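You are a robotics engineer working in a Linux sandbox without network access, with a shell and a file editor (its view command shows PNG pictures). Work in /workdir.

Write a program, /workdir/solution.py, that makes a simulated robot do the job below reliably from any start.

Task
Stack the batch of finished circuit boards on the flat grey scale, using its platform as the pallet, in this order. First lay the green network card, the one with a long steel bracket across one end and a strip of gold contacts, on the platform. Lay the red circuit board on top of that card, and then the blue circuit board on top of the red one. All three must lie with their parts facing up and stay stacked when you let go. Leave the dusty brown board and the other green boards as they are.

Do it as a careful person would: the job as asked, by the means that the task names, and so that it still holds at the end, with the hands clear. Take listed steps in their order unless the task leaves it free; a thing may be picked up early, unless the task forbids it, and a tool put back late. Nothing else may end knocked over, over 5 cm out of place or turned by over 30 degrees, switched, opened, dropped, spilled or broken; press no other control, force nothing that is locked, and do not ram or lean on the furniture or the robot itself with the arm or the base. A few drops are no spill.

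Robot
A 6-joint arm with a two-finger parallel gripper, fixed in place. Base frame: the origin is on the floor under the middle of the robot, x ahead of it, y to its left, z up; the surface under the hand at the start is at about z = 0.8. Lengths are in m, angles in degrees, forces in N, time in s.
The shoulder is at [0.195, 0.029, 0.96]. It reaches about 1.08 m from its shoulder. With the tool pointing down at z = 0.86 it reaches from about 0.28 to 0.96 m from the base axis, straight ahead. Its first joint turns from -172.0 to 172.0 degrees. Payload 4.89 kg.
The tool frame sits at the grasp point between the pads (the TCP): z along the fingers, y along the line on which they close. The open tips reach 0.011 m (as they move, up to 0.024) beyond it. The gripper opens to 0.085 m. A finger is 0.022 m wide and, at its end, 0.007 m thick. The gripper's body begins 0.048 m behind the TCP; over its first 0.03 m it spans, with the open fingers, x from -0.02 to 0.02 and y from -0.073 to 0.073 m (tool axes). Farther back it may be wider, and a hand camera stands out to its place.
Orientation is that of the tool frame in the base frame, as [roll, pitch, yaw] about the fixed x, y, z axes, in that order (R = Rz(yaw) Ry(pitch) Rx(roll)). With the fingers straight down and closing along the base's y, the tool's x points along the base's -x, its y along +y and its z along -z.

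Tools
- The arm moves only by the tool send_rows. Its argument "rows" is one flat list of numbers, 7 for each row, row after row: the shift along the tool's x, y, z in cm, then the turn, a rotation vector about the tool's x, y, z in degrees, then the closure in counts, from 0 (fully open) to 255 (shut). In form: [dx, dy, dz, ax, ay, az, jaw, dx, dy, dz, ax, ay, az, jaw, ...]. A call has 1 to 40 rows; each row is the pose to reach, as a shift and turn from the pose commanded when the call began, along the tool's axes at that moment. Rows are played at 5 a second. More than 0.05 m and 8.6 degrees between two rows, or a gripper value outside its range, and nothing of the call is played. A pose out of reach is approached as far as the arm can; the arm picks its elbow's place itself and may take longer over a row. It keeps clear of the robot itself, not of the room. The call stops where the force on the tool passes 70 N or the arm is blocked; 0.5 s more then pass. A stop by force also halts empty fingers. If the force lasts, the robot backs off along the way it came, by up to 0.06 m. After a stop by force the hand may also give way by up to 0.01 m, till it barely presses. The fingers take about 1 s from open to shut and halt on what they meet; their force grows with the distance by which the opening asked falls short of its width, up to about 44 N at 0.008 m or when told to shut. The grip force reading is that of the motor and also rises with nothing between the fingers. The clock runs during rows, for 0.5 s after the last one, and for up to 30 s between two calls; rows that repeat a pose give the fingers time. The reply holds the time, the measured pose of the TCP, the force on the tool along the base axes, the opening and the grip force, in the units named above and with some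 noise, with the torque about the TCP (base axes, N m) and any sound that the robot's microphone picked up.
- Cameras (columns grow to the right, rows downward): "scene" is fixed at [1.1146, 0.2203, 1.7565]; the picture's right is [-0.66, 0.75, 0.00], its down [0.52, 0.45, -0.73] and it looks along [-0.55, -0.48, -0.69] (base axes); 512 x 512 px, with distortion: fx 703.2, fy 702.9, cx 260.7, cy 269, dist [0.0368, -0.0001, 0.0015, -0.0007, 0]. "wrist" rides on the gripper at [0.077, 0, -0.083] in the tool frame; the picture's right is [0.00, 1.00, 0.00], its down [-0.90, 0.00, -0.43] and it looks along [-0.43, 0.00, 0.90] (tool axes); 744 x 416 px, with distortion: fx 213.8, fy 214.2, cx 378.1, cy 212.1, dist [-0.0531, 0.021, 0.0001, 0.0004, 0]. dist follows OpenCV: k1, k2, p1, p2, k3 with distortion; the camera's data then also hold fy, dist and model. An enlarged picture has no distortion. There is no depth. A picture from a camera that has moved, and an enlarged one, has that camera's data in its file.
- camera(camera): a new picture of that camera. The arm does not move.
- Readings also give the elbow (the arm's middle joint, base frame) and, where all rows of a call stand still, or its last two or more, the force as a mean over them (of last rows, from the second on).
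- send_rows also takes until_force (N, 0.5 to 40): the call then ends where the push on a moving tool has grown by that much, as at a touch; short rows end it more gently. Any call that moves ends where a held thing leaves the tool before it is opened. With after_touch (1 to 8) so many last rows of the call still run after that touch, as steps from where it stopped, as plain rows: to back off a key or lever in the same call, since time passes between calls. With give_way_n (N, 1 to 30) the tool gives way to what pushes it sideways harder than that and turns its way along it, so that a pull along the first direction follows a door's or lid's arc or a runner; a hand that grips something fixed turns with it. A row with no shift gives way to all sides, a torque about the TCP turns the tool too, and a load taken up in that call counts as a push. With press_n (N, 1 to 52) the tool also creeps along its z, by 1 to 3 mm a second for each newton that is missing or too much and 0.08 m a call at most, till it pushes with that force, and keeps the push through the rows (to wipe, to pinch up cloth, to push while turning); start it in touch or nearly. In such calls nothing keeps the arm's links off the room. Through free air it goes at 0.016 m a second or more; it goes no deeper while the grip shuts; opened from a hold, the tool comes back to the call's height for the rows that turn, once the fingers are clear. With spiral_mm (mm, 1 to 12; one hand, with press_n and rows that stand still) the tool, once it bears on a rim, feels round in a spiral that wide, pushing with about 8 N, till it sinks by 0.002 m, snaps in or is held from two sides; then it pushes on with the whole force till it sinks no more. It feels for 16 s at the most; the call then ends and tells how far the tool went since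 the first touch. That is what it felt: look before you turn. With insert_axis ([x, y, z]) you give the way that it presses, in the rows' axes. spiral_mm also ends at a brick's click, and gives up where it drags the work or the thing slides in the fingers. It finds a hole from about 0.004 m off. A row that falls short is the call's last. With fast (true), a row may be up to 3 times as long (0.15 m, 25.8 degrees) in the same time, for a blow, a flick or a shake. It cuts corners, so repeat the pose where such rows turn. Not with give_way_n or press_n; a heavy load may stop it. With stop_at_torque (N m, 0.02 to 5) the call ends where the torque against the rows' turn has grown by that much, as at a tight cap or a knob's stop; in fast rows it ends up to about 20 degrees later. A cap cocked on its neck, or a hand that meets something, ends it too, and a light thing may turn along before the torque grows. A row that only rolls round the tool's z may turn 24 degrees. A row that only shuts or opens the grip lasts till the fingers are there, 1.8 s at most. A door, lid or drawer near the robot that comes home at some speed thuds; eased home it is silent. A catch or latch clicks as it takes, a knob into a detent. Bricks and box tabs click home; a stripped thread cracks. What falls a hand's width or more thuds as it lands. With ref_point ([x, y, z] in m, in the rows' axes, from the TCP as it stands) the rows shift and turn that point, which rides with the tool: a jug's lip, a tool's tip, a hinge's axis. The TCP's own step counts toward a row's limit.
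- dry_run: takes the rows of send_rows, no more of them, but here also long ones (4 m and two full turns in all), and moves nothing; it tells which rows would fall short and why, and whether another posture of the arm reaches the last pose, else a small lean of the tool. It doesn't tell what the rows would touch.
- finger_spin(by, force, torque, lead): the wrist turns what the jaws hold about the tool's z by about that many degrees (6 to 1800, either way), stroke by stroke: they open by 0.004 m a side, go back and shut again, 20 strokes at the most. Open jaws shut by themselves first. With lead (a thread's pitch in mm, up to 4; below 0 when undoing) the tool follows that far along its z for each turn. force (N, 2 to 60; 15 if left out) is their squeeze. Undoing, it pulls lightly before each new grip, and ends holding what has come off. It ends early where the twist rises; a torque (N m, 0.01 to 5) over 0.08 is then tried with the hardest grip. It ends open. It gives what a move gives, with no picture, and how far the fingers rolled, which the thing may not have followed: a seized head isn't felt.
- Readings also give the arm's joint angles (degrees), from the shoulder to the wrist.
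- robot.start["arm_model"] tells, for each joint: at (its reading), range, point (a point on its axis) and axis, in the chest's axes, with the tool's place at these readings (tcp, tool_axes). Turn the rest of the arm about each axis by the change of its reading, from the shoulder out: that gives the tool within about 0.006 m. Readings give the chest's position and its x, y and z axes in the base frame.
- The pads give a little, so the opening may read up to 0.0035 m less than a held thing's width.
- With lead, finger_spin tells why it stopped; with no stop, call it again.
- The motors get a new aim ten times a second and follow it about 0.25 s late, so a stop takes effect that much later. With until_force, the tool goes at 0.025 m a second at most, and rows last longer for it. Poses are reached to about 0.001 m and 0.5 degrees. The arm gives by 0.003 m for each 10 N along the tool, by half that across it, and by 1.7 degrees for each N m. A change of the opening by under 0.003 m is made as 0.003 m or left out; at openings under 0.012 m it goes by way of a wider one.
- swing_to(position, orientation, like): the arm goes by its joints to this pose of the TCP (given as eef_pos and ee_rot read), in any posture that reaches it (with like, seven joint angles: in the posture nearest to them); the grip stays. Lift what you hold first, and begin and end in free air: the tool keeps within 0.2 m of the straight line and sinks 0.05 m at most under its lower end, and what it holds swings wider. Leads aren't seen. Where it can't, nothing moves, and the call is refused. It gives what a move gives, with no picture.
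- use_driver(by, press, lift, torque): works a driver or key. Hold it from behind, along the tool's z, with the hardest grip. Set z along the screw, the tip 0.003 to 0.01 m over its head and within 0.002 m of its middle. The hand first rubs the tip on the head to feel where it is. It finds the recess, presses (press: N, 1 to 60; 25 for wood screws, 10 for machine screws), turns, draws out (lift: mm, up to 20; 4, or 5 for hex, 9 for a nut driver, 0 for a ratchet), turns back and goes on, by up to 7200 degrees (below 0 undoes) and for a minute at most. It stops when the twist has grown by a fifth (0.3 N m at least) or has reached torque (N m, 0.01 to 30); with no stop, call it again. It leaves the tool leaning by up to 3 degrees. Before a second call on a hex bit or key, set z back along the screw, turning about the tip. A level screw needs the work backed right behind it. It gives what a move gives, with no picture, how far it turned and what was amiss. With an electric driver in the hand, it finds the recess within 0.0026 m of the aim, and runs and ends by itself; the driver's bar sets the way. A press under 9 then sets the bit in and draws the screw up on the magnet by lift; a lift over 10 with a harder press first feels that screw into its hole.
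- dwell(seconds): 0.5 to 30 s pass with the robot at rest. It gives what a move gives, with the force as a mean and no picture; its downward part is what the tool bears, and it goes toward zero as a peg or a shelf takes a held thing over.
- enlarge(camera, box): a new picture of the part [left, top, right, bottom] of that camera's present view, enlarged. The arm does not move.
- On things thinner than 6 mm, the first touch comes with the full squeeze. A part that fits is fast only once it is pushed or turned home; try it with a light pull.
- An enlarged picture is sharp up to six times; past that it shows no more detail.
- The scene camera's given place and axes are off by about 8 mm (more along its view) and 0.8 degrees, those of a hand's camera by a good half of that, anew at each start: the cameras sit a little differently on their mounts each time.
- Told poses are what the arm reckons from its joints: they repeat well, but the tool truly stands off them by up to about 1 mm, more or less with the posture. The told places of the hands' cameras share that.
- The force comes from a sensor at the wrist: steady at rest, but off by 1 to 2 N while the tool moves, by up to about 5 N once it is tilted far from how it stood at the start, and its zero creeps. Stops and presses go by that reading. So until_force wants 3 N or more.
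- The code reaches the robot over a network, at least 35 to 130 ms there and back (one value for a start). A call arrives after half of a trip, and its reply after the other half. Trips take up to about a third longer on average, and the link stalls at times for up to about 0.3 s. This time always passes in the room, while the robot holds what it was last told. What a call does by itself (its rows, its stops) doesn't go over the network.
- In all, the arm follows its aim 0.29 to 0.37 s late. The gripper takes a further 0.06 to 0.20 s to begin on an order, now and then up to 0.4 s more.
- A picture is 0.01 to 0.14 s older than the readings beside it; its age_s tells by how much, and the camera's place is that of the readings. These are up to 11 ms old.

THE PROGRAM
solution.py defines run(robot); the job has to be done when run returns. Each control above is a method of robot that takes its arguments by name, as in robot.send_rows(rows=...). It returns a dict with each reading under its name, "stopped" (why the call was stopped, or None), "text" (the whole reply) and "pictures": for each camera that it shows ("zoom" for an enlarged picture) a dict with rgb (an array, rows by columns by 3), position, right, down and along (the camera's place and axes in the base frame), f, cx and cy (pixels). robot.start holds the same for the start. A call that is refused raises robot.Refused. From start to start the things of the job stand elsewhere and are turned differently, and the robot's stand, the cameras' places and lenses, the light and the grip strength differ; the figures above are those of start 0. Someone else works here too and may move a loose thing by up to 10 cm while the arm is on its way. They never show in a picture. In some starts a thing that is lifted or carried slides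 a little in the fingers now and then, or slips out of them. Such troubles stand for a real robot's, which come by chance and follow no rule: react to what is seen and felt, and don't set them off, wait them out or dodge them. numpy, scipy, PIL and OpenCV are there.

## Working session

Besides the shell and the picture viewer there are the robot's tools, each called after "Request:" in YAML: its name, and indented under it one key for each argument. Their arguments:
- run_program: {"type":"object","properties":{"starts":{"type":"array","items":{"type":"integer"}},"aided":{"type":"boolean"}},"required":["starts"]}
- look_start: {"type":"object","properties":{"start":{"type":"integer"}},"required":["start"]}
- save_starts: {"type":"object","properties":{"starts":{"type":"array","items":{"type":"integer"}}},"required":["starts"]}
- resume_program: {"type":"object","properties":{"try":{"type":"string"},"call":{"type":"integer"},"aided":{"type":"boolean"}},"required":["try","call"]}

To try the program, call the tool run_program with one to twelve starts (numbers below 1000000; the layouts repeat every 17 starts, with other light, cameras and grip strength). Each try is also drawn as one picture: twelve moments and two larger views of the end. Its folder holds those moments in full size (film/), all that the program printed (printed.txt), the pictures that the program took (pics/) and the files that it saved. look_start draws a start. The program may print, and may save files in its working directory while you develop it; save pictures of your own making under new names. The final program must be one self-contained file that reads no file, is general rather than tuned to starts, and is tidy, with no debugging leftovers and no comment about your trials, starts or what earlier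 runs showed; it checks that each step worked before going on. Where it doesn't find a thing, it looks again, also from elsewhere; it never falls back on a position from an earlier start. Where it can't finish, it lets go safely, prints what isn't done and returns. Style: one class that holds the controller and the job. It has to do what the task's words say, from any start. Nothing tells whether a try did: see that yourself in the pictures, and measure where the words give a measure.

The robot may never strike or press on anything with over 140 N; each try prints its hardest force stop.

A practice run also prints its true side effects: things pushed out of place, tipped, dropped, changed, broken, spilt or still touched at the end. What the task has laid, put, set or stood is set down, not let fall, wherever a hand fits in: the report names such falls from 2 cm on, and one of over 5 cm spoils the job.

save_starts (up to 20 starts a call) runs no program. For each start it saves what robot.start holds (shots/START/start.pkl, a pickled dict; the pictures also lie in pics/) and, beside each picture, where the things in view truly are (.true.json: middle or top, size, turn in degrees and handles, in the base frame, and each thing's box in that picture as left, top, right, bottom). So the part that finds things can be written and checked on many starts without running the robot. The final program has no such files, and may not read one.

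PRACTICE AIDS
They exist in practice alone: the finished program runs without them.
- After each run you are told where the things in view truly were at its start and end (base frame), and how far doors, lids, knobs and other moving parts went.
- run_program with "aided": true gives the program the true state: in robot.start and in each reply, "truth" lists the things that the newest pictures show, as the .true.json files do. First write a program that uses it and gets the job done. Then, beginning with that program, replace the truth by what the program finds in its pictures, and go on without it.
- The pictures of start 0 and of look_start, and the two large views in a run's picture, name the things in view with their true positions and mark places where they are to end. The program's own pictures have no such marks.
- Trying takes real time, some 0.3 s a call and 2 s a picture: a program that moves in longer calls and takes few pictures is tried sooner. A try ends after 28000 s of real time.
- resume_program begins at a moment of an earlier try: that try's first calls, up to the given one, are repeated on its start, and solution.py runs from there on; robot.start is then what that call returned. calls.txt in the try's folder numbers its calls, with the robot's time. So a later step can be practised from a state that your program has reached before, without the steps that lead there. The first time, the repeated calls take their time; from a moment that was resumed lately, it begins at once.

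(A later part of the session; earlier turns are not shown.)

```bash
cd /workdir && ls && ls dev && cat dev/build && wc -l dev/*.py && cat dev/job.py
```

```text
__pycache__
dev
pics
runs
shots
solution.py
start0
blu.pkl
build
clean.py
data.py
geo.py
hooks.py
job.py
motion.py
net.pkl
opt.py
py
red.pkl
sabotage.py
sum
vision.py
#!/bin/bash
cd /workdir; cat dev/vision.py dev/job.py > dev/clean.py
if [ "$1" = final ]; then cp dev/clean.py solution.py; else cat dev/clean.py dev/hooks.py $1 > solution.py; fi
python -m py_compile solution.py && (python -m pyflakes dev/clean.py 2>/dev/null; true)
   973 dev/clean.py
    40 dev/data.py
    62 dev/geo.py
    57 dev/hooks.py
   439 dev/job.py
    67 dev/motion.py
    88 dev/opt.py
    22 dev/sabotage.py
   534 dev/vision.py
  2282 total

# ---------------------------------------------------------------- the robot and the job


BOARDS = (CARD, RED, BLUE)
PAN = pose((18, 0, 0))         # the middle of the platform in the scale's frame
DOWN = pose(turn=(180, 0, 0))  # the tool's frame in an upright frame
HALF = pose(turn=(0, 0, 180))
TIP = 23.8                     # from the TCP to the nearly shut fingertips
WRIST_OFFSET = 133             # how far the arm's wrist stands to the side of its first joint
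AJAR, SHUT = 210, 255          # closures: ready to pinch a part, and pinching
TRAVEL = BENCH + 90            # the lowest TCP height at which the empty hand travels
NEAR, REACH = 790, 905         # distances from the first joint: short of the wall shelf, and at full stretch
LIKELY, SURE = 0.36, 0.48      # scores of a match
FLAT = 7                       # a smaller tilt counts as none
ROUNDS = 36                    # how many times a board may be looked for before giving up

# Places from which to look over the bench: bearing, distance, turn of the hand, height over the bench.
SURVEY = [(-75, 530, 10, 230), (-66, 770, -60, 230), (-47, 720, 10, 230), (-28, 770, 80, 230),
          (-31, 500, 10, 230), (-55, 510, -50, 130)]
WIDER = [(-50, 560, 80, 260), (-38, 780, -70, 210), (-58, 780, 70, 210), (-80, 740, 0, 230),
         (-88, 540, 0, 230), (-10, 620, 0, 260), (-50, 420, 0, 230)]


class Stacker:
    """Finds the boards, pinches each by one of its upright parts and lays it on the one below."""

    def __init__(self, robot):
        self.robot = robot
        self.axis = 1000 * np.add(robot.start['chest position'], robot.start['arm_model']['point'][0])[:2]
        self.tool = self.gap = None
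        self.read(robot.start)
        self.jaw = 0
        self.lens = make_view(robot.start['pictures']['wrist'])
        self.mount = inverse(self.tool) @ self.lens['camera']
        self.correction = np.eye(4)
        self.overview = []
        self.heights = None
        self.places = {}      # the latest known pose of each thing
        self.misses = {board['name']: 0 for board in BOARDS}
        self.held = None      # the board in the fingers,
        self.in_hand = None   # its pose in the tool's frame,
        self.pinched = None   # and the opening at which it was taken
        self.doubted = None   # a stacked board that has just had a second look
        self.stacked = 0

    # ------------------------------------------------------------ moving

    def read(self, reply):
        self.tool = pose(1000 * np.array(reply['eef_pos']))
        self.tool[:3, :3] = Rotation.from_euler('xyz', reply['ee_rot'], degrees=True).as_matrix()
        self.gap = 1000 * reply['finger_gap']

    def facing(self, place):
        """The yaw of the hand at a place that has the last joint in the middle of its range."""
        x, y = place[:2] - self.axis
        return np.degrees(np.arctan2(y, x) - np.arctan2(WRIST_OFFSET, np.hypot(x, y))) + 180

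    def swing(self, tool):
        """How far the last joint is turned from its middle at a pose."""
        return wrap(yaw_of(tool) - self.facing(tool[:3, 3]))

    def distance(self, where):
        return np.linalg.norm(where[:2, 3] - self.axis)

    def drawn_in(self, tool, limit):
        """The pose, no farther from the first joint than the limit."""
        return pose((*(tool[:2, 3] - self.axis) * min(0, limit / self.distance(tool) - 1), 0)) @ tool

    def within_reach(self, tool):
        """The nearest pose that the arm reaches; far out, only a low wrist is clear of the shelf."""
        return self.drawn_in(tool, NEAR if tool[2, 3] > TRAVEL + 10 else REACH - 0.3 * (tool[2, 3] - BENCH - 60))

    def between(self, start, end, stride):
        """Poses from start to end, turning the way round that the last joint allows."""
        turn = self.facing(end[:3, 3]) + self.swing(end) - self.facing(start[:3, 3]) - self.swing(start)
        lean = turn_of(inverse(start) @ pose(turn=(0, 0, -turn)) @ end)
        shift = end[:3, 3] - start[:3, 3]
        count = int(max(np.linalg.norm(shift) / stride, (abs(turn) + np.linalg.norm(lean)) / 8)) + 1
        path = []
        for share in np.linspace(0, 1, count + 1)[1:]:
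            path.append(pose(turn=(0, 0, share * turn)) @ start @ pose(turn=share * lean))
            path[-1][:3, 3] = start[:3, 3] + share * shift
        return path

    def move(self, *targets, stride=45.0, **options):
        """Move through the poses and settle; returns why the move was stopped, or None."""
        path = [self.tool]
        for target in targets:
            path += self.between(path[-1], target, stride)
        path += [path[-1]] * 2
        for first in range(0, len(path) - 1, 21):
            steps = [inverse(path[first]) @ tool for tool in path[first + 1:first + 22]]
            rows = [float(value) for step in steps for value in (*step[:3, 3] / 10, *turn_of(step), self.jaw)]
            reply = self.robot.send_rows(rows=rows, **options)
            self.read(reply)
            if reply['stopped']:
                return reply['stopped']
        return None

    def grip(self, closure):
        self.jaw = closure
        self.move()

    def travel(self, target):
        """Take the empty hand to a pose, over everything on the bench."""
        way = [self.within_reach(raised(tool, max(0, TRAVEL - tool[2, 3]))) for tool in (self.tool, target)]
        if abs(way[0][2, 3] - way[1][2, 3]) > 10:
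            way[1:1] = [self.drawn_in(tool, NEAR) for tool in way if self.distance(tool) > NEAR + 1]
        stopped = self.move(*way)
        if stopped:
            raise RuntimeError(f'the hand was stopped on its way ({stopped})')

    # ------------------------------------------------------------ looking

    def picture(self):
        view = make_view(self.robot.camera(camera='wrist')['pictures']['wrist'])
        view['camera'] = view['camera'] @ self.correction
        return view

    def look_from(self, bearing, distance, turn, height):
        place = (level(*self.axis, BENCH + height, bearing) @ pose((distance, 0, 0)))[:3, 3]
        self.travel(level(*place, self.facing(place) + turn) @ DOWN)
        return self.picture()

    def survey(self):
        """Look over the bench, calibrate the wrist camera on it and map what stands on it."""
        self.grip(AJAR)
        views = [self.look_from(*stop) for stop in SURVEY]
        correction, support = calibrate(views)
        if support < 150:
            views += [self.look_from(*stop) for stop in WIDER]
            correction, _ = calibrate(views)
        self.correction = correction
        self.mount = self.mount @ correction
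        self.overview = [dict(view, camera=view['camera'] @ correction) for view in views]
        self.heights = relief(self.overview)

    def look_at(self, thing, where, height, aside=0):
        """A picture from a place that shows the whole thing, with the hand near its yaw for the pinch."""
        yaw = self.facing(where[:3, 3]) if thing is SCALE else yaw_of(self.pinch_pose(thing, levelled(where)))
        face = carry(where, lattice(thing['patch'], 8))
        options = []
        for turn in (0, 30, -30, 60, -60, 90, -90):
            over = level(*where[:2, 3], max(where[2, 3] + height, TRAVEL), yaw + aside + turn)
            tool = self.within_reach(over @ pose((-50, 0, 0)) @ DOWN)
            if abs(self.swing(tool)) < 150:
                seen = sample(dict(self.lens, camera=tool @ self.mount), face)[1].mean()
                options.append((seen - abs(turn) / 900, tool))
        self.travel(max(options, key=score_of)[1])
        return self.picture()

    def spot(self, thing, views, anyhow=True):
        """The likely poses of a thing in the views, within the arm's reach, the best first."""
        fits = [search(thing, view, view['camera'][:3, 3], 300, anyhow and thing is not SCALE) for view in views]
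        return [where for score, _, where in sorted(fits, key=score_of, reverse=True)
                if score > LIKELY and self.distance(where) < REACH + 40]

    def leads(self, thing):
        """Poses at which the thing may lie, from looks ever farther afield."""
        last = self.places.get(thing['name'])
        if last is None:
            yield from self.spot(thing, self.overview, anyhow=False)[:3]
        else:
            yield last
            for aside in (0, 70, -70):
                yield from self.spot(thing, [self.look_at(thing, last, 200, aside)])
        for stop in SURVEY + WIDER:
            yield from self.spot(thing, [self.look_from(*stop)])

    def inspect(self, thing, guess):
        """The thing's pose from a close look near the guess, or None."""
        for aside in (0, 0, 60, -60):
            view = self.look_at(thing, guess, 160 if thing is SCALE else 85, aside)
            if thing is SCALE and CARD['name'] in self.places:
                view = hide(view, CARD, self.places[CARD['name']])
            fit = match(thing, view, [guess, guess @ HALF] if thing is SCALE else [guess])
            if score_of(fit) < 0.6:
                fit = max(fit, search(thing, view, guess[:3, 3], 110, thing is not SCALE), key=score_of)
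            score, seen, where = fit
            if score < LIKELY:
                return None
            if score > SURE and seen > 0.5 and apart(where, guess) < 30:
                return where
            guess = where
        return None

    def find(self, thing):
        for guess in self.leads(thing):
            where = self.inspect(thing, guess)
            if where is not None:
                self.places[thing['name']] = where
                return
        raise LookupError(f"the {thing['name']} is nowhere to be seen with its face up")

    # ------------------------------------------------------------ picking up

    def grip_of(self, board):
        """The part to pinch; after three misses, the next one on the board's list."""
        return board['grips'][self.misses[board['name']] // 3 % len(board['grips'])]

    def pinch_pose(self, board, where):
        """The pose of the tool with its fingertips on the board, either side of the part to pinch."""
        x, y, yaw, shift, _ = self.grip_of(board)
        swing = self.swing(where @ level(x, y, TIP, yaw))
        return where @ level(x, y, TIP, yaw - swing + np.clip(swing, -167, 167)) @ pose((shift, 0, 0)) @ DOWN

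    def confirm(self, board, where):
        """The board's pose from a new picture if it is still about there, else None."""
        score, _, found = match(board, self.picture(), [where], slack=(1, 1))
        if score < LIKELY or apart(found, where) > 10:
            return None
        return levelled(found) if tilt_of(where) < FLAT else found

    def close_in(self, board, where):
        """Bring the fingers down onto the board, astride the part to pinch; returns the board's pose or None."""
        tool = self.pinch_pose(board, where)
        offset = inverse(where) @ tool
        self.travel(backed(tool, 60))
        if (self.move(backed(tool, 60), backed(tool, 35), stride=20)
                or self.move(backed(tool, 14), stride=5, until_force=5)):
            return None
        where = self.confirm(board, where)
        if where is None:
            return None
        tool = where @ offset
        on_bench = tilt_of(where) < FLAT and where[2, 3] < BENCH + board['foot'] + 5
        self.move(backed(tool, 13))
        if self.move(backed(tool, -2.5 if on_bench else 0.5), stride=2.5, until_force=3):
            self.move(backed(self.tool, 0.4))
        return where if (inverse(tool) @ self.tool)[2, 3] > -4 else None

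    def pick_up(self, board):
        """Pinch the board where it was last seen; tells whether it is held."""
        where = self.places[board['name']]
        where = self.close_in(board, levelled(where) if tilt_of(where) < FLAT else where)
        if where is not None:
            self.grip(SHUT)
            width = self.grip_of(board)[-1]
            where = self.confirm(board, where) if abs(self.gap - width) < 1.6 else None
            if where is not None:
                self.held, self.in_hand, self.pinched = board, inverse(self.tool) @ where, self.gap
                return True
            self.grip(AJAR)
        self.misses[board['name']] += 1
        self.move(backed(self.tool, 40), stride=20)
        return False

    def check_hold(self):
        """Measure how the board now sits in the fingers; returns the rest of the picture, or None if it is gone."""
        if self.gap < self.pinched - 2:
            self.lose()
            return None
        view = self.picture()
        fit = match(self.held, view, [self.tool @ self.in_hand], slack=(3, 3))
        if score_of(fit) < SURE:
            pinch = pose((0, 0, TIP - 4))
            turns = [(0, angle, 0) for angle in (0, -12, 12, -25, 25, -40, 40)] + [(0, 0, -10), (0, 0, 10)]
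            guesses = [self.tool @ pinch @ pose(turn=turn) @ inverse(pinch) @ self.in_hand for turn in turns]
            fit = max(fit, match(self.held, view, guesses), key=score_of)
        score, _, where = fit
        if score > LIKELY:
            self.in_hand = inverse(self.tool) @ where
        return hide(view, self.held, self.tool @ self.in_hand)

    def lose(self):
        """Note about where a board that slipped out must be, and raise the hand."""
        name, where = self.held['name'], self.tool @ self.in_hand
        print(f'The {name} slipped out of the fingers.')
        self.places[name] = level(*where[:2, 3], BENCH + self.held['foot'], yaw_of(where))
        self.misses[name] += 1
        self.held = None
        self.move(self.within_reach(raised(self.tool, np.clip(TRAVEL - self.tool[2, 3], 0, 30))), stride=20)
        self.grip(AJAR)

    # ------------------------------------------------------------ carrying and laying down

    def tool_for(self, where):
        """The pose of the tool that puts the held board at a pose; a slight tilt is left alone."""
        tool = where @ inverse(self.in_hand)
        if tilt_of(tool) < FLAT:
            tool = levelled(tool) @ DOWN
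            tool[:3, 3] += where[:3, 3] - (tool @ self.in_hand)[:3, 3]
        return tool

    def ground(self):
        """The map of heights with the scale and the other boards drawn in."""
        heights = self.heights.copy()
        for thing in (SCALE, *BOARDS):
            if thing is not self.held and thing['name'] in self.places:
                hull = carry(self.places[thing['name']], hull_of(thing))
                cover = np.zeros(heights.shape, np.uint8)
                cv2.fillConvexPoly(cover, cv2.convexHull(np.int32([cell_of(point)[::-1] for point in hull])), 1)
                top = hull[:, 2].max() - BENCH
                heights[cover > 0] = top if thing is SCALE else np.fmax(heights[cover > 0], top)
        return heights

    def haul(self, goal):
        """Carry the held board, level, to above a pose; returns the picture taken there, or None if it was lost."""
        start = self.tool @ self.in_hand
        route = plan_route(self.ground(), start[:3, 3], goal[:3, 3])
        route[:, 2] += self.held['foot']
        route[0, 2] = max(route[0, 2], start[2, 3] + 15 + 60 * np.sin(np.radians(tilt_of(start))))
        route[-1, 2] = max(route[-1, 2], goal[2, 3])
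        self.move(self.within_reach(raised(self.tool, route[0, 2] - start[2, 3])), stride=15)
        if self.check_hold() is None:
            return None
        turn = self.swing(self.tool_for(goal)) - self.swing(self.tool)
        facings = np.array([self.facing(point) for point in route])
        yaws = yaw_of(goal) + facings - facings[-1] - turn * np.linspace(1, 0, len(route))
        tools = [self.within_reach(self.tool_for(level(*point, yaw))) for point, yaw in zip(route, yaws)]
        stopped = self.move(*tools, stride=25)
        if stopped:
            self.move()
        view = self.check_hold()
        if stopped and view is not None:
            raise RuntimeError(f'the board was stopped on its way ({stopped})')
        return view

    def set_down(self, goal):
        """Bring the held board close over a pose, watching how it sits in the fingers, and lower it there."""
        for rise in (max(12, (self.tool @ self.in_hand)[2, 3] - goal[2, 3]), 6):
            self.move(self.tool_for(raised(goal, rise)), stride=20)
            if self.check_hold() is None:
                return
        self.move(self.tool_for(raised(goal, 6)))
        self.lower()

    def lower(self):
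        """Lower the held board until it bears on something, let go and draw back."""
        depth = (self.tool @ self.in_hand)[2, 3] - (BENCH + self.held['foot'] - 5)
        self.move(raised(self.tool, -depth), stride=1.5, until_force=3)
        self.places[self.held['name']] = self.tool @ self.in_hand
        self.held = None
        self.grip(AJAR)
        self.move(backed(self.tool, 25), stride=10)

    def park(self):
        """Lay the held board on the nearest stretch of bare bench."""
        start = self.tool @ self.in_hand
        cells = lattice(MAP, CELL)
        risk = cv2.dilate(risk_of(self.ground()), cv2.getStructuringElement(cv2.MORPH_ELLIPSE, (11, 11)))
        cost = risk + np.linalg.norm(cells[..., :2] - start[:2, 3], axis=2) / 300
        place = cells[np.unravel_index(cost.argmin(), cost.shape)]
        goal = level(*place[:2], BENCH + self.held['foot'], yaw_of(start))
        if self.haul(goal) is not None:
            self.set_down(goal)

    # ------------------------------------------------------------ the job

    @staticmethod
    def below(board):
        return next(lower for lower, upper in zip((SCALE, *BOARDS), BOARDS) if upper is board)

    def seats(self, board):
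        """The two poses, a half turn apart, in which the board rests well on the thing below it."""
        support, seat = levelled(self.places[self.below(board)['name']]), pose(board['seat'])
        if board is CARD:
            return [support @ PAN @ seat, support @ PAN @ HALF @ seat]
        return [support @ seat, support @ seat @ HALF]

    def seated(self, board):
        where = self.places[board['name']]
        return tilt_of(where) < FLAT and any(
            apart(where, seat) < board['leeway'] and abs(where[2, 3] - seat[2, 3]) < 5 and askew(where, seat) < 12
            for seat in self.seats(board))

    def seat_for_held(self):
        return min(self.seats(self.held), key=lambda seat: abs(self.swing(self.tool_for(seat))))

    def lay_on_scale(self):
        """Lay the held card on the platform, and see whether the scale still stands where it did."""
        goal = self.seat_for_held()
        if self.haul(raised(goal, 20)) is not None:
            self.set_down(goal)
        known = self.places[SCALE['name']]
        where = self.inspect(SCALE, known)
        if where is not None and apart(where, known) > 8:
            turn = wrap(2 * (yaw_of(where) - yaw_of(known))) / 2
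            self.places[SCALE['name']] = level(*where[:2, 3], known[2, 3], yaw_of(known) + turn)

    def lay_on_board(self):
        """Carry the held board to the side of the stack, make sure of the top board there, and lay it on that."""
        support, goal, start = self.below(self.held), self.seat_for_held(), self.tool @ self.in_hand
        hand = levelled(self.tool_for(goal))[:3, :3]
        stands = [pose(hand @ (-35, side, 25)) @ goal for side in (-125, 125)]
        view = self.haul(min(stands, key=lambda stand: apart(stand, start)))
        if view is None:
            return
        known = self.places[support['name']]
        score, _, where = match(support, view, [known], slack=(2, 2))
        unmoved = score > LIKELY and apart(where, known) < 5 and askew(where, known) < 5
        if unmoved or self.doubted is support:
            self.doubted = None
            self.set_down(goal)
        else:
            print(f"The {support['name']} needs another look.")
            self.doubted = support
            self.stacked -= 1
            self.park()

    def work(self):
        """One round: see whether the next board lies in its place, and if not, bring it there."""
        board = BOARDS[self.stacked]
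        self.find(board)
        if self.seated(board):
            print(f"The {board['name']} lies on the {self.below(board)['name']}.")
            self.stacked += 1
        elif self.pick_up(board):
            if board is CARD:
                self.lay_on_scale()
            else:
                self.lay_on_board()

    def stack_all(self):
        self.survey()
        self.find(SCALE)
        for _ in range(ROUNDS):
            self.work()
            if self.stacked == len(BOARDS):
                return

    def stand_clear(self):
        if self.held is not None:
            self.lower()
        self.travel(raised(self.tool, BENCH + 220 - self.tool[2, 3]))

    def run(self):
        for step in (self.stack_all, self.stand_clear):
            try:
                step()
            except (LookupError, RuntimeError, self.robot.Refused) as trouble:
                print(f'Stopping: {trouble}.')
        for board in BOARDS[self.stacked:]:
            print(f"Not done: the {board['name']} is not on the {self.below(board)['name']}.")


def run(robot):
    Stacker(robot).run()
```

```bash
cd /workdir && cat dev/vision.py
```

```text
"""Stack the network card, the red board and the blue board on the scale.

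Lengths are in mm and angles in degrees; a pose is a 4 x 4 matrix.  The frame of a board lies
in its top face, z up.  Things are found by fitting drawings of them to the pictures.
"""
import cv2
import numpy as np
from scipy.optimize import least_squares
from scipy.sparse import coo_matrix
from scipy.sparse.csgraph import dijkstra
from scipy.spatial.transform import Rotation

BENCH = 800.0  # the height of the bench top

# ---------------------------------------------------------------- drawings

BLACK, CHIP, GREY, PINS = (22, 24, 24), (52, 52, 56), (85, 95, 82), (85, 78, 85)
SILVER, STEEL, IVORY, TAN = (145, 145, 145), (95, 100, 80), (230, 220, 200), (135, 105, 78)
GOLD, BRASS, RUST = (195, 150, 62), (55, 44, 34), (88, 70, 52)
GREEN, DARK_GREEN, PALE_GREEN = (35, 115, 50), (25, 70, 35), (130, 180, 122)


def block(x, y, length, width, height, colour, side=None, foot=0.0):
    """A box as (outline, foot, height, top colour, side colour)."""
    corners = np.array([(-1, -1), (1, -1), (1, 1), (-1, 1)]) * (length / 2, width / 2)
    return corners + (x, y), foot, height, colour, side or colour


def mark(x, y, length, width, colour, height=0.0):
    """A flat patch of colour."""
    return block(x, y, length, width, height, colour, foot=height)


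def disc(x, y, diameter, height, colour, side=None):
    angles = np.linspace(0, 2 * np.pi, 12, endpoint=False)
    rim = np.c_[np.cos(angles), np.sin(angles)] * diameter / 2
    return rim + (x, y), 0.0, height, colour, side or colour


def rounded_slab(length, width, radius, depth, colour):
    angles = np.radians([90 * quarter + part for quarter in range(4) for part in range(0, 91, 15)])
    signs = np.repeat([(1, 1), (-1, 1), (-1, -1), (1, -1)], 7, axis=0)
    centres = signs * (length / 2 - radius, width / 2 - radius)
    return centres + radius * np.c_[np.cos(angles), np.sin(angles)], -depth, 0.0, colour, BLACK


def circuit_board(length, width, colour, marks, resistors, chips_along, chips_across, header, capacitors):
    """The solids of a board from its parts list, the low ones first."""
    solids = [block(0, 0, length, width, 0, colour, foot=-1.6), *marks]
    solids += [disc(i * (length / 2 - 4), j * (width / 2 - 4), 3, 0, BLACK) for i in (-1, 1) for j in (-1, 1)]
    solids += [block(x, y, 6.5, 1.6, 2.2, TAN) for x, y in resistors]
    for chips, order in ((chips_along, 1), (chips_across, -1)):
        for x, y, size in chips:
            solids.append(block(x, y, *(size - 1, 8.6)[::order], 1.7, PINS))
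            solids.append(block(x, y, *(size, 5.7)[::order], 2.7, CHIP, BLACK, foot=1.7))
    solids.append(block(*header, 24.4, 5, 5.5, BRASS, BLACK))
    return solids + [disc(x, y, 4.4, height, SILVER, BLACK) for x, y, height in capacitors]


# mean: the overall colour; foot: from the top face down to what it rests on; grain: the size of its detail;
# outline: whether its edge is matched too; patch: the rectangle to search for (left, right, near, far);
# seat: where it rests on the tallest parts of the thing below, and leeway: how far off that it may lie;
# grips: upright parts to pinch, as (x, y, yaw of the hand, shift of the pads along the part, width).
SCALE = dict(
    name='scale', mean=(120, 122, 122), foot=18.0, grain=2.0, outline=True, patch=(-120, 120, -95, 95),
    solids=[
        rounded_slab(220, 170, 20, 6, (120, 122, 122)), mark(89, 0, 6, 42, (138, 140, 140)),
        mark(-86.5, 0, 24, 60, (152, 168, 152)), mark(-85.5, 7, 14, 9, (95, 105, 95)),
        mark(-88, -9, 14, 9, (95, 105, 95)), disc(-87.5, -55, 18, 2, CHIP), mark(-86.5, -55, 9, 3, SILVER, 2)])

CARD = dict(
    name='network card', mean=(58, 94, 62), foot=4.3, grain=1.0, outline=False, patch=(-52, 64, -39, 17),
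    seat=(-4, 3, 4.3), leeway=9, grips=[(-16.1, 9.3, 40, 1, 4.4), (-6, -26.7, 85, -4, 4.4)],
    bracket=[block(-60, 0, 11, 121, 14.1, STEEL, foot=-4.3)],
    solids=[
        block(5, -7.85, 119, 50.3, 0, GREEN, foot=-1.6), block(24.9, -36.8, 79.2, 7.6, 0, GOLD, foot=-1.6),
        mark(-38.6, -9.2, 32, 34, DARK_GREEN), mark(-29.6, 15.9, 24.5, 2.5, PALE_GREEN),
        mark(19.2, -29.4, 19.5, 3, PALE_GREEN), mark(13.4, 2.5, 19, 2.5, PALE_GREEN),
        mark(27.2, -10.7, 3, 12.5, PALE_GREEN), mark(-5, -11.4, 5, 11.5, PALE_GREEN),
        mark(52.1, -24.4, 19, 1.5, PALE_GREEN), mark(0.7, -37, 0.8, 7, GREY), mark(49, -37, 0.8, 7, GREY),
        block(1.5, 9, 8, 7, 1, (110, 110, 72)), block(-11.4, -23.4, 7, 3, 1, BLACK),
        block(38.1, -14.4, 3, 4.5, 1, BLACK), disc(-46.5, 12.8, 6, 0.5, STEEL), disc(-46, -27.7, 5.5, 0.5, STEEL),
        block(10.8, -11.4, 23, 19, 1, (145, 132, 114)), block(10.2, -11.7, 20, 14, 2, CHIP, foot=1),
        mark(9.9, -10.4, 13, 2.5, SILVER, 2), block(26.4, 10, 5, 10, 3, STEEL, BLACK),
        block(16.4, 12.5, 9.5, 8, 5.3, IVORY, STEEL), block(53.2, -0.4, 18, 37, 4.5, GREY, BLACK),
        mark(53.5, -1, 12.5, 36, BLACK, 4.5), mark(53, -7.7, 7.5, 15.5, DARK_GREEN, 3),
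        block(-31.8, -11.6, 14.5, 19.5, 5, BLACK), mark(-30.6, -11.6, 4, 16.5, GREY, 5),
        block(-49, 4.3, 11, 7, 5, BLACK), disc(-16.1, 9.3, 4.4, 9.3, STEEL, BLACK),
        disc(-6, -26.7, 4.4, 9.3, STEEL, BLACK), disc(39.5, -8.7, 4.4, 9.3, STEEL, BLACK),
        block(-47.5, -11.9, 15, 15.5, 11.5, GREY, BLACK), mark(-44.8, -11.7, 10, 8.5, TAN, 11.5)])

RED = dict(
    name='red board', mean=(90, 55, 56), foot=1.6, grain=1.0, outline=False, patch=(-56, 56, -35, 35),
    seat=(18, -10, 10.9), leeway=6,
    grips=[(34.5, -24.1, 180, 0, 5), (-11.8, -21.5, 0, 2, 5.6), (41.8, 15.8, 180, -5, 5.6)],
    solids=circuit_board(
        112, 70, (100, 38, 40), marks=[mark(0, -32, 24, 2, (160, 96, 96))],
        resistors=[(-39.2, 24.4), (-40.8, 7.7), (20.3, 19.8), (-6.4, -6.2), (11.6, -5.7), (-21.4, -15.8),
                   (0, -23.9), (1, -28), (-32.8, -31.7)],
        chips_along=[(-20.4, 28.5, 24.5), (-33.2, -6.3, 17.2), (9.5, -15.3, 17.2)],
        chips_across=[(-23.6, 14.9, 17.5), (6.1, 27.1, 10), (31.1, 9.2, 17.2)], header=(34.5, -24.1),
        capacitors=[(29.3, -3.1, 5.5), (41.8, 15.8, 7.4), (-35.7, 18.3, 7.4), (-11.8, -21.5, 7.4)]))

BLUE = dict(
    name='blue board', mean=(62, 70, 94), foot=1.6, grain=1.0, outline=False, patch=(-48, 48, -34, 34),
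    seat=(0, 0, 9.7), leeway=8,
    grips=[(-22.2, -6.2, 5, 4, 4.4), (1.8, 23.8, 180, 6, 5), (43.2, -20.8, 180, -5, 5.6)],
    solids=circuit_board(
        96, 68, (22, 50, 105),
        marks=[mark(0, -31, 22, 2.5, (80, 120, 175)), mark(1.6, -8.7, 23, 11, RUST), mark(14.8, -5.6, 8, 6.5, RUST)],
        resistors=[(-22.7, 29.8), (-18.3, 19), (-26.2, 10.6), (1.6, 8.1), (24.4, 23.6), (-35.9, -16.7),
                   (-31.7, -20.5), (-30.2, -24.4), (1.3, -25.9)],
        chips_along=[(-33.6, 19.8, 20), (16.8, 16.2, 20), (26.2, -25.4, 20)],
        chips_across=[(-36.2, -3.5, 19.5), (35.4, 19.6, 9.7), (31.9, -3.7, 24.8)], header=(1.8, 23.8),
        capacitors=[(-22.2, -6.2, 6.4), (-35.8, 29, 6.6), (43.2, -20.8, 8)]))

# ---------------------------------------------------------------- geometry


def pose(position=(0, 0, 0), turn=(0, 0, 0)):
    """The pose at a position, turned by a rotation vector."""
    matrix = np.eye(4)
    matrix[:3, :3] = Rotation.from_rotvec(turn, degrees=True).as_matrix()
    matrix[:3, 3] = position
    return matrix


def level(x, y, z, yaw=0.0):
    return pose((x, y, z), (0, 0, yaw))


def raised(matrix, height):
    return pose((0, 0, height)) @ matrix


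def backed(tool, distance):
    """A pose of the tool, drawn back along its fingers."""
    return tool @ pose((0, 0, -distance))


def inverse(matrix):
    return np.linalg.inv(matrix)


def carry(matrix, points):
    return np.asarray(points, float) @ matrix[:3, :3].T + matrix[:3, 3]


def turn_of(matrix):
    return Rotation.from_matrix(matrix[:3, :3]).as_rotvec(degrees=True)


def yaw_of(matrix):
    return np.degrees(np.arctan2(matrix[1, 0], matrix[0, 0]))


def tilt_of(matrix):
    return np.degrees(np.arccos(min(1.0, abs(matrix[2, 2]))))


def levelled(matrix):
    return level(*matrix[:3, 3], yaw_of(matrix))


def apart(one, other):
    """The distance between two poses as seen from above."""
    return np.linalg.norm(one[:2, 3] - other[:2, 3])


def wrap(angle):
    return (angle + 180) % 360 - 180


def askew(one, other):
    """The angle between two poses as seen from above."""
    return abs(wrap(yaw_of(one) - yaw_of(other)))


def corners_of(solids):
    return np.vstack([np.c_[rim, np.full(len(rim), z)] for rim, foot, top, *_ in solids for z in (foot, top)])


def hull_of(thing):
    """All corners of a thing, in its own frame."""
    return corners_of(thing['solids'] + thing.get('bracket', []))

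# ---------------------------------------------------------------- pictures


# The part of the wrist picture that the nearly shut fingers hide, in units of the focal length.
FINGERS = np.array([(-0.22, 0.07), (0.22, 0.07), (0.32, 0.23), (0.32, 0.36), (0.55, 0.35), (1.2, 1.05),
                    (-1.2, 1.05), (-0.55, 0.35), (-0.32, 0.36), (-0.32, 0.23)])

# From red, green and blue to brightness, red against green, and yellow against blue.
OPPONENT = np.float32([(0.33, 1.0, 0.5), (0.33, -1.0, 0.5), (0.33, 0.0, -1.0)])


def make_view(picture):
    """A wrist picture with its camera's pose, its lens and a mask of the pixels that can be used."""
    camera = pose(1000 * np.asarray(picture['position']))
    camera[:3, :3] = Rotation.from_matrix(np.c_[picture['right'], picture['down'], picture['along']]).as_matrix()
    view = dict(rgb=picture['rgb'], camera=camera, dist=picture.get('dist', (0,) * 5),
                focal=np.array([picture['f'], picture.get('fy', picture['f'])]),
                centre=np.array([picture['cx'], picture['cy']]))
    view['mask'] = np.zeros(view['rgb'].shape[:2], np.uint8)
    view['mask'][2:-2, 2:-2] = 1
    cv2.fillPoly(view['mask'], [np.int32(FINGERS * view['focal'] + view['centre'])], 0)
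    return view


def project(view, points):
    """The pixels at which points of the base frame show."""
    local = carry(inverse(view['camera']), points).astype(np.float32)
    depth = np.maximum(local[..., 2], 1e-3)
    x, y = np.clip(local[..., 0] / depth, -3, 3), np.clip(local[..., 1] / depth, -3, 3)
    k1, k2, p1, p2, k3 = view['dist']
    r2 = np.minimum(x * x + y * y, 2 * np.sum((view['centre'] / view['focal']) ** 2))
    radial = 1 + r2 * (k1 + r2 * (k2 + r2 * k3))
    bent = np.stack([x * radial + 2 * p1 * x * y + p2 * (r2 + 2 * x * x),
                     y * radial + 2 * p2 * x * y + p1 * (r2 + 2 * y * y)], -1)
    return (bent * view['focal'] + view['centre']).astype(np.float32)


def lattice(bounds, step):
    """Points of the plane z = 0; x grows with the column and y with the row."""
    x, y = np.meshgrid(np.arange(bounds[0], bounds[1], step), np.arange(bounds[2], bounds[3], step))
    return np.dstack([x, y, 0 * x])


def sample(view, points):
    """The picture's colours at a lattice of points, and where they are to be trusted."""
    pixels = project(view, points)
    return (cv2.remap(view['rgb'], pixels, None, cv2.INTER_LINEAR).astype(np.float32),
            cv2.remap(view['mask'], pixels, None, cv2.INTER_NEAREST).astype(np.float32))


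def hide(view, thing, where):
    """The view without the pixels that a thing covers."""
    mask = view['mask'].copy()
    outline = cv2.convexHull(np.int32(project(view, carry(where, hull_of(thing)))))
    cv2.fillConvexPoly(mask, outline, 0)
    cv2.polylines(mask, [outline], True, 0, 9)
    return dict(view, mask=mask)


def blur(image, sigma):
    return cv2.GaussianBlur(image, (0, 0), sigma, borderType=cv2.BORDER_CONSTANT)


def smooth(image, mask, sigma):
    """A blur that draws only on the masked pixels."""
    return blur(image * mask[..., None], sigma) / (blur(mask, sigma)[..., None] + 1e-6)


def tone(rgb):
    """Logarithmic brightness, in which a shadow is a mere offset."""
    return np.log(rgb + 25.0)

# ---------------------------------------------------------------- fitting drawings to pictures


def render(thing, eye, bounds, step):
    """The thing as seen from the eye, cast onto its top face: colours, and its cover as a fourth channel."""
    fine = 0.25 * thing['grain']
    factor = int(round(step / fine))
    rows, columns = lattice(bounds, step).shape[:2]
    origin = np.array([bounds[0], bounds[2]]) - (step - fine) / 2
    canvas = np.zeros((rows * factor, columns * factor, 4), np.uint8)
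    for rim, foot, top, colour, side in thing['solids']:
        low, high = [np.int32(16 * (eye[:2] + (rim - eye[:2]) * eye[2] / (eye[2] - z) - origin) / fine)
                     for z in (foot, top)]
        cv2.fillConvexPoly(canvas, cv2.convexHull(np.vstack([low, high])), (*side, 255), shift=4)
        cv2.fillConvexPoly(canvas, high, (*colour, 255), shift=4)
    return cv2.resize(canvas / np.float32((1, 1, 1, 255)), (columns, rows), interpolation=cv2.INTER_AREA)


def bounds_of(thing, margin):
    corners = corners_of(thing['solids'])
    low, high = corners.min(0) - margin, corners.max(0) + margin
    return low[0], high[0], low[1], high[1]


def pattern(rgb, mask, fine, coarse):
    """Local contrast in brightness and two colour axes, with strong edges tamed."""
    detail = tone(smooth(rgb, mask, fine))
    return np.tanh((detail - smooth(detail, mask, coarse)) @ OPPONENT / 0.25) * mask[..., None]


def colour_match(thing, mean):
    """From 1 to 0 as a mean colour departs from the hue of the thing."""
    hue, own = [tone(np.float32(colour)) @ OPPONENT[:, 1:] for colour in (mean, thing['mean'])]
    return np.exp(-((hue - own) ** 2).sum(-1) / (0.12 + 0.3 * own @ own))


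def overlay(thing, view, where, step, ring):
    """The picture and the drawing on one lattice of the thing's face, and the mask to compare them in.

    The mask reaches past the thing's edge by the width of the ring, or stays inside by a negative one.
    """
    bounds = bounds_of(thing, 12 * thing['grain'])
    points = lattice(bounds, step)
    eye = carry(inverse(where), view['camera'][:3, 3])
    photo, visible = sample(view, carry(where, points))
    if eye[2] < 30:
        eye[2], visible = 30, 0 * visible
    drawing = render(thing, eye, bounds, step)
    inside = np.float32(drawing[..., 3] > 0.5)
    face = visible * inside > 0
    if face.any():
        gain = drawing[face][:, :3].mean() / (photo[face].mean() + 1)
        outside = visible * (1 - cv2.dilate(inside, np.ones((5, 5))))
        drawing[..., :3] += (1 - drawing[..., 3:]) * gain * smooth(photo, outside, 4 * thing['grain'] / step)
    kernel = np.ones((2 * int(abs(ring) / step + 0.5) + 1,) * 2)
    mask = visible * (cv2.dilate(inside, kernel) if ring > 0 else cv2.erode(inside, kernel))
    return points, eye, photo, drawing, mask, face.sum() / inside.sum()


def linearise(thing, view, where, sigma):
    """Normal equations for the change of pose that best lays the recoloured drawing on the picture."""
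    step = max(0.5 * thing['grain'], sigma / 2)
    points, eye, photo, drawing, mask, _ = overlay(thing, view, where, step, 1.5 * sigma if thing['outline'] else -1)
    used = mask > 0
    if used.sum() < 60:
        return np.zeros((6, 6)), np.zeros(6)
    both = smooth(np.dstack([photo, drawing]), mask, sigma / step)
    both[..., :6] = tone(both[..., :6])
    both -= smooth(both, mask, (3 * sigma + 4 * thing['grain']) / step)
    shown, drawn = both[used][:, :3], both[used][:, 3:]
    weight = np.ones(len(shown), np.float32)
    for _ in range(2):
        weighted = drawn.T * weight
        mix = np.linalg.solve(weighted @ drawn + 1e-5 * len(drawn) * np.eye(4), weighted @ shown)
        error = shown - drawn @ mix
        square = (error ** 2).sum(1)
        spread = 4 * np.median(square) + 1e-6
        weight = 1 / (1 + square / spread)
    down, right = [slope[used] for slope in np.gradient(both[..., 3:] @ mix, step, axis=(0, 1))]
    x, y = points[used][:, :1], points[used][:, 1:2]
    up = (right * (x - eye[0]) + down * (y - eye[1])) / eye[2]
    turns = np.radians(1) * np.stack([up * y, -up * x, down * x - right * y], -1)
    jacobian = -np.concatenate([np.stack([right, down, up], -1), turns], -1)
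    weighted = (jacobian * (weight / spread * (step / sigma) ** 2 / 4)[:, None, None]).reshape(-1, 6).T
    return weighted @ jacobian.reshape(-1, 6), weighted @ error.ravel()


def refine(thing, views, where, sigmas=(4, 2, 1), slack=(10, 6)):
    """Fit a thing's pose to views, from coarse to fine; slack is how far its height and tilt may be off."""
    guess = where
    stiffness = np.diag(1 / np.array([50, 50, slack[0], slack[1], slack[1], 50.0]) ** 2)
    for sigma in np.multiply(sigmas, thing['grain']):
        for _ in range(6):
            terms = [linearise(thing, view, where, sigma) for view in views]
            off = inverse(where) @ guess
            change = np.linalg.solve(stiffness + sum(term[0] for term in terms),
                                     stiffness @ np.r_[off[:3, 3], turn_of(off)] + sum(term[1] for term in terms))
            change /= max(1, np.abs(change).max() / (3 * sigma))
            where = where @ pose(change[:3], change[3:])
            if np.abs(change).max() < 0.1 * sigma:
                break
    return where


def judge(thing, view, where):
    """How well the thing's face matches the picture at this pose, and what share of it is in view."""
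    ring = 2 if thing['outline'] else -1.5
    _, _, photo, drawing, mask, seen = overlay(thing, view, where, 0.5 * thing['grain'], ring)
    if mask.sum() < 1000:
        return 0.0, seen
    shown, drawn = [pattern(rgb, mask, 2.5, 12) for rgb in (photo, drawing[..., :3])]
    likeness = (shown * drawn).sum() / (np.sqrt((shown ** 2).sum() * (drawn ** 2).sum()) + 1e-6)
    return float(likeness * colour_match(thing, photo[mask > 0].mean(0)) ** 0.5), seen


def score_of(result):
    return result[0]


def candidates(thing, view, centre, radius, height, count=3):
    """The level poses round a place at which the thing's drawing best matches the picture."""
    step = 2.0 * thing['grain']
    drawing = render(thing, np.array([0, 0, 1e4]), thing['patch'], step)
    colours = drawing[..., :3] + (1 - drawing[..., 3:]) * np.float32((35, 45, 62))
    template = pattern(colours, np.ones(colours.shape[:2], np.float32), 1, 5)
    reach = radius + np.abs(thing['patch']).max()
    photo, visible = sample(view, lattice((-reach, reach, -reach, reach), step / 2) + (*centre[:2], height))
    size = (len(photo) // 2,) * 2
    photo = cv2.resize(photo, size, interpolation=cv2.INTER_AREA)
    visible = np.float32(cv2.resize(visible, size, interpolation=cv2.INTER_AREA) > 0.99)
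    layers = np.dstack([pattern(photo, visible, 1, 5), colour_match(thing, smooth(photo, visible, 7)) * visible])
    middle, shape = (size[0] - 1) / 2, template.shape[1::-1]
    norm = np.sqrt((template ** 2).sum() * template[..., 0].size)
    peaks = []
    for yaw in range(0, 360, 6):
        turned = cv2.warpAffine(layers, cv2.getRotationMatrix2D((middle, middle), yaw, 1), size)
        image = np.ascontiguousarray(turned[..., :3])
        scores = cv2.matchTemplate(image, template, cv2.TM_CCORR) / norm
        energy, colour = [cv2.blur(layer, shape, anchor=(0, 0))[:len(scores), :scores.shape[1]]
                          for layer in ((image ** 2).sum(2), turned[..., 3])]
        _, score, _, corner = cv2.minMaxLoc(scores / np.sqrt(energy + 0.02) * np.sqrt(np.abs(colour)))
        shift = (np.array(corner) - middle) * step - thing['patch'][::2]
        peaks.append((score, level(*centre[:2], height, yaw) @ pose((*shift, 0))))
    best = []
    for score, where in sorted(peaks, key=score_of, reverse=True):
        if all(apart(where, other) > 15 or askew(where, other) > 20 for _, other in best):
            best.append((score, where))
    return best[:count]


def match(thing, view, guesses, slack=(10, 6)):
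    """The best of the guesses after fitting, as (score, share in view, pose)."""
    fits = []
    for guess in guesses:
        for sigmas in ((2, 1), (4, 2, 1)):
            where = refine(thing, [view], guess, sigmas, slack)
            score, seen = judge(thing, view, where)
            possible = seen > 0.25 and where[2, 3] > BENCH + thing['foot'] - 10
            fits.append((score if possible else 0.0, seen, where))
            if score > 0.6:
                break
    return max(fits, key=score_of)


def search(thing, view, centre, radius, anyhow):
    """The best match round a place, for a thing flat on the bench or else lying anyhow, on or against others."""
    heights = BENCH + thing['foot'] + np.array((0, 18, 36) if anyhow else (0,))
    peaks = [peak for height in heights for peak in candidates(thing, view, centre, radius, height)]
    guesses = [where for _, where in sorted(peaks, key=score_of, reverse=True)[:4]]
    return match(thing, view, guesses, slack=(15, 15) if anyhow else (3, 2))

# ---------------------------------------------------------------- the bench


MAP, CELL = (-100, 1100, -1100, 200), 10.0  # the bounds of the map of the bench, and the size of its cells


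def calibrate(views):
    """The error of the wrist camera's told pose, from marks on the bench that several views share.

    Returns the correction and the number of marks that agree with it.
    """
    sift = cv2.SIFT_create(3000, contrastThreshold=0.02)
    marks = []
    for view in views:
        step = (view['camera'][2, 3] - BENCH) / 280
        points = lattice((-280 * step, 280 * step) * 2, step) + (*view['camera'][:2, 3], BENCH)
        photo, visible = sample(view, points)
        grey = photo.mean(2)
        grey -= cv2.GaussianBlur(grey, (0, 0), 10)
        grey /= np.sqrt(cv2.GaussianBlur(grey * grey, (0, 0), 20)) + 2
        inner = cv2.erode(np.uint8(visible), np.ones((9, 9)))
        keys, codes = sift.detectAndCompute(np.uint8(np.clip(128 + 40 * grey, 0, 255)), inner)
        if len(keys) > 1:
            places = points[0, 0] + step * np.array([(key.pt[0] - 0.25, key.pt[1] - 0.25, 0) for key in keys])
            marks.append((view['camera'], places, codes))
    pairs = []
    for index, (camera, places, codes) in enumerate(marks):
        for other, other_places, other_codes in marks[:index]:
            near = np.uint8(np.linalg.norm(places[:, None] - other_places, axis=2) < 30)
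            matches = [two[0] for two in cv2.BFMatcher().knnMatch(codes, other_codes, 2, mask=near)
                       if len(two) == 2 and two[0].distance < 0.7 * two[1].distance]
            pairs.append(((camera, places[[match.queryIdx for match in matches]]),
                          (other, other_places[[match.trainIdx for match in matches]])))

    def on_bench(camera, places, correction):
        eye = (camera @ correction)[:3, 3]
        rays = carry(camera @ correction @ inverse(camera), places) - eye
        return eye[:2] + rays[:, :2] * (BENCH - eye[2]) / rays[:, 2:]

    def misfit(values):
        correction = pose(values[:3], values[3:])
        gaps = [(on_bench(*one, correction) - on_bench(*two, correction)).ravel() for one, two in pairs]
        return np.concatenate(gaps + [values / (50, 50, 50, 5, 5, 5)])

    values = np.zeros(6)
    for tolerance in (4, 1.5, 0.5):
        values = least_squares(misfit, values, loss='cauchy', f_scale=tolerance).x
    return pose(values[:3], values[3:]), int(np.sum(np.linalg.norm(misfit(values).reshape(-1, 2), axis=1) < 1))


def relief(views):
    """The height of each cell of the map over the bench, by stereo; NaN where the views don't tell."""
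    flat = []
    for view in views:
        mask = np.float32(view['mask'])
        detail = tone(smooth(np.float32(view['rgb']), mask, 0.8))
        detail -= smooth(detail, mask, 6)
        contrast = np.sqrt(smooth(detail * detail, mask, 5).mean(2, keepdims=True))
        flat.append(dict(view, rgb=detail / (contrast + 0.03)))
    points = lattice(MAP, CELL / 4)
    heights = np.arange(0, 64, 4.0)
    agreement = []
    for height in heights:
        layers, masks = map(np.array, zip(*[sample(view, points + (0, 0, BENCH + height)) for view in flat]))
        layers *= masks[..., None]
        products = (layers.sum(0) ** 2 - (layers ** 2).sum(0)).mean(2)
        pairs = masks.sum(0) ** 2 - masks.sum(0)
        agreement.append((blur(products, 3) / (blur(pairs, 3) + 1))[::4, ::4] - 0.0015 * height)
    best = cv2.medianBlur(np.float32(heights[np.argmax(agreement, 0)]), 3)
    return np.where(np.max(agreement, 0) > 0.07, best, np.nan)


def cell_of(xy):
    """The row and column of a place on the map."""
    x, y = np.clip(xy[:2], MAP[::2], np.subtract(MAP[1::2], CELL))
    return int(round((y - MAP[2]) / CELL)), int(round((x - MAP[0]) / CELL))


def risk_of(heights):
    """How bad a landing place each cell would be for a board: 1 for the bare bench."""
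    return 1 + cv2.GaussianBlur(np.nan_to_num(heights, nan=15.0) ** 2, (0, 0), 30 / CELL) / 25


def plan_route(heights, start, goal):
    """Points (x, y, free height) of a way from start to goal that keeps over bare bench where it can."""
    risk = risk_of(heights)
    index = np.arange(risk.size).reshape(risk.shape)
    inner = index[2:-2, 2:-2].ravel()
    moves = [(0, 1), (1, 0), (1, 1), (1, -1), (1, 2), (1, -2), (2, 1), (2, -1)]
    tails = np.tile(inner, len(moves))
    heads = np.concatenate([inner + row * risk.shape[1] + column for row, column in moves])
    costs = np.repeat(np.linalg.norm(moves, axis=1), len(inner)) * (risk.flat[tails] + risk.flat[heads])
    graph = coo_matrix((costs, (tails, heads)), shape=(risk.size,) * 2).tocsr()
    onward = dijkstra(graph, directed=False, indices=index[cell_of(goal)], return_predecessors=True)[1]
    cells = [index[cell_of(start)]]
    while onward[cells[-1]] >= 0:
        cells.append(onward[cells[-1]])
    way = np.vstack([start[:2], lattice(MAP, CELL).reshape(-1, 3)[cells[1:-1], :2], goal[:2]])
    for _ in range(4):
        way[1:-1] = (way[:-2] + way[1:-1] + way[2:]) / 3
    footprint = cv2.getStructuringElement(cv2.MORPH_ELLIPSE, (15, 15))
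    tallest = cv2.dilate(np.nan_to_num(heights, nan=24.0), footprint)
    free = np.clip([1.3 * tallest[cell_of(point)] + 15 for point in way], 30, 70)
    free = (free - 0.4 * np.linalg.norm(way[:, None] - way, axis=2)).max(1)
    return np.c_[way, BENCH + free]
```

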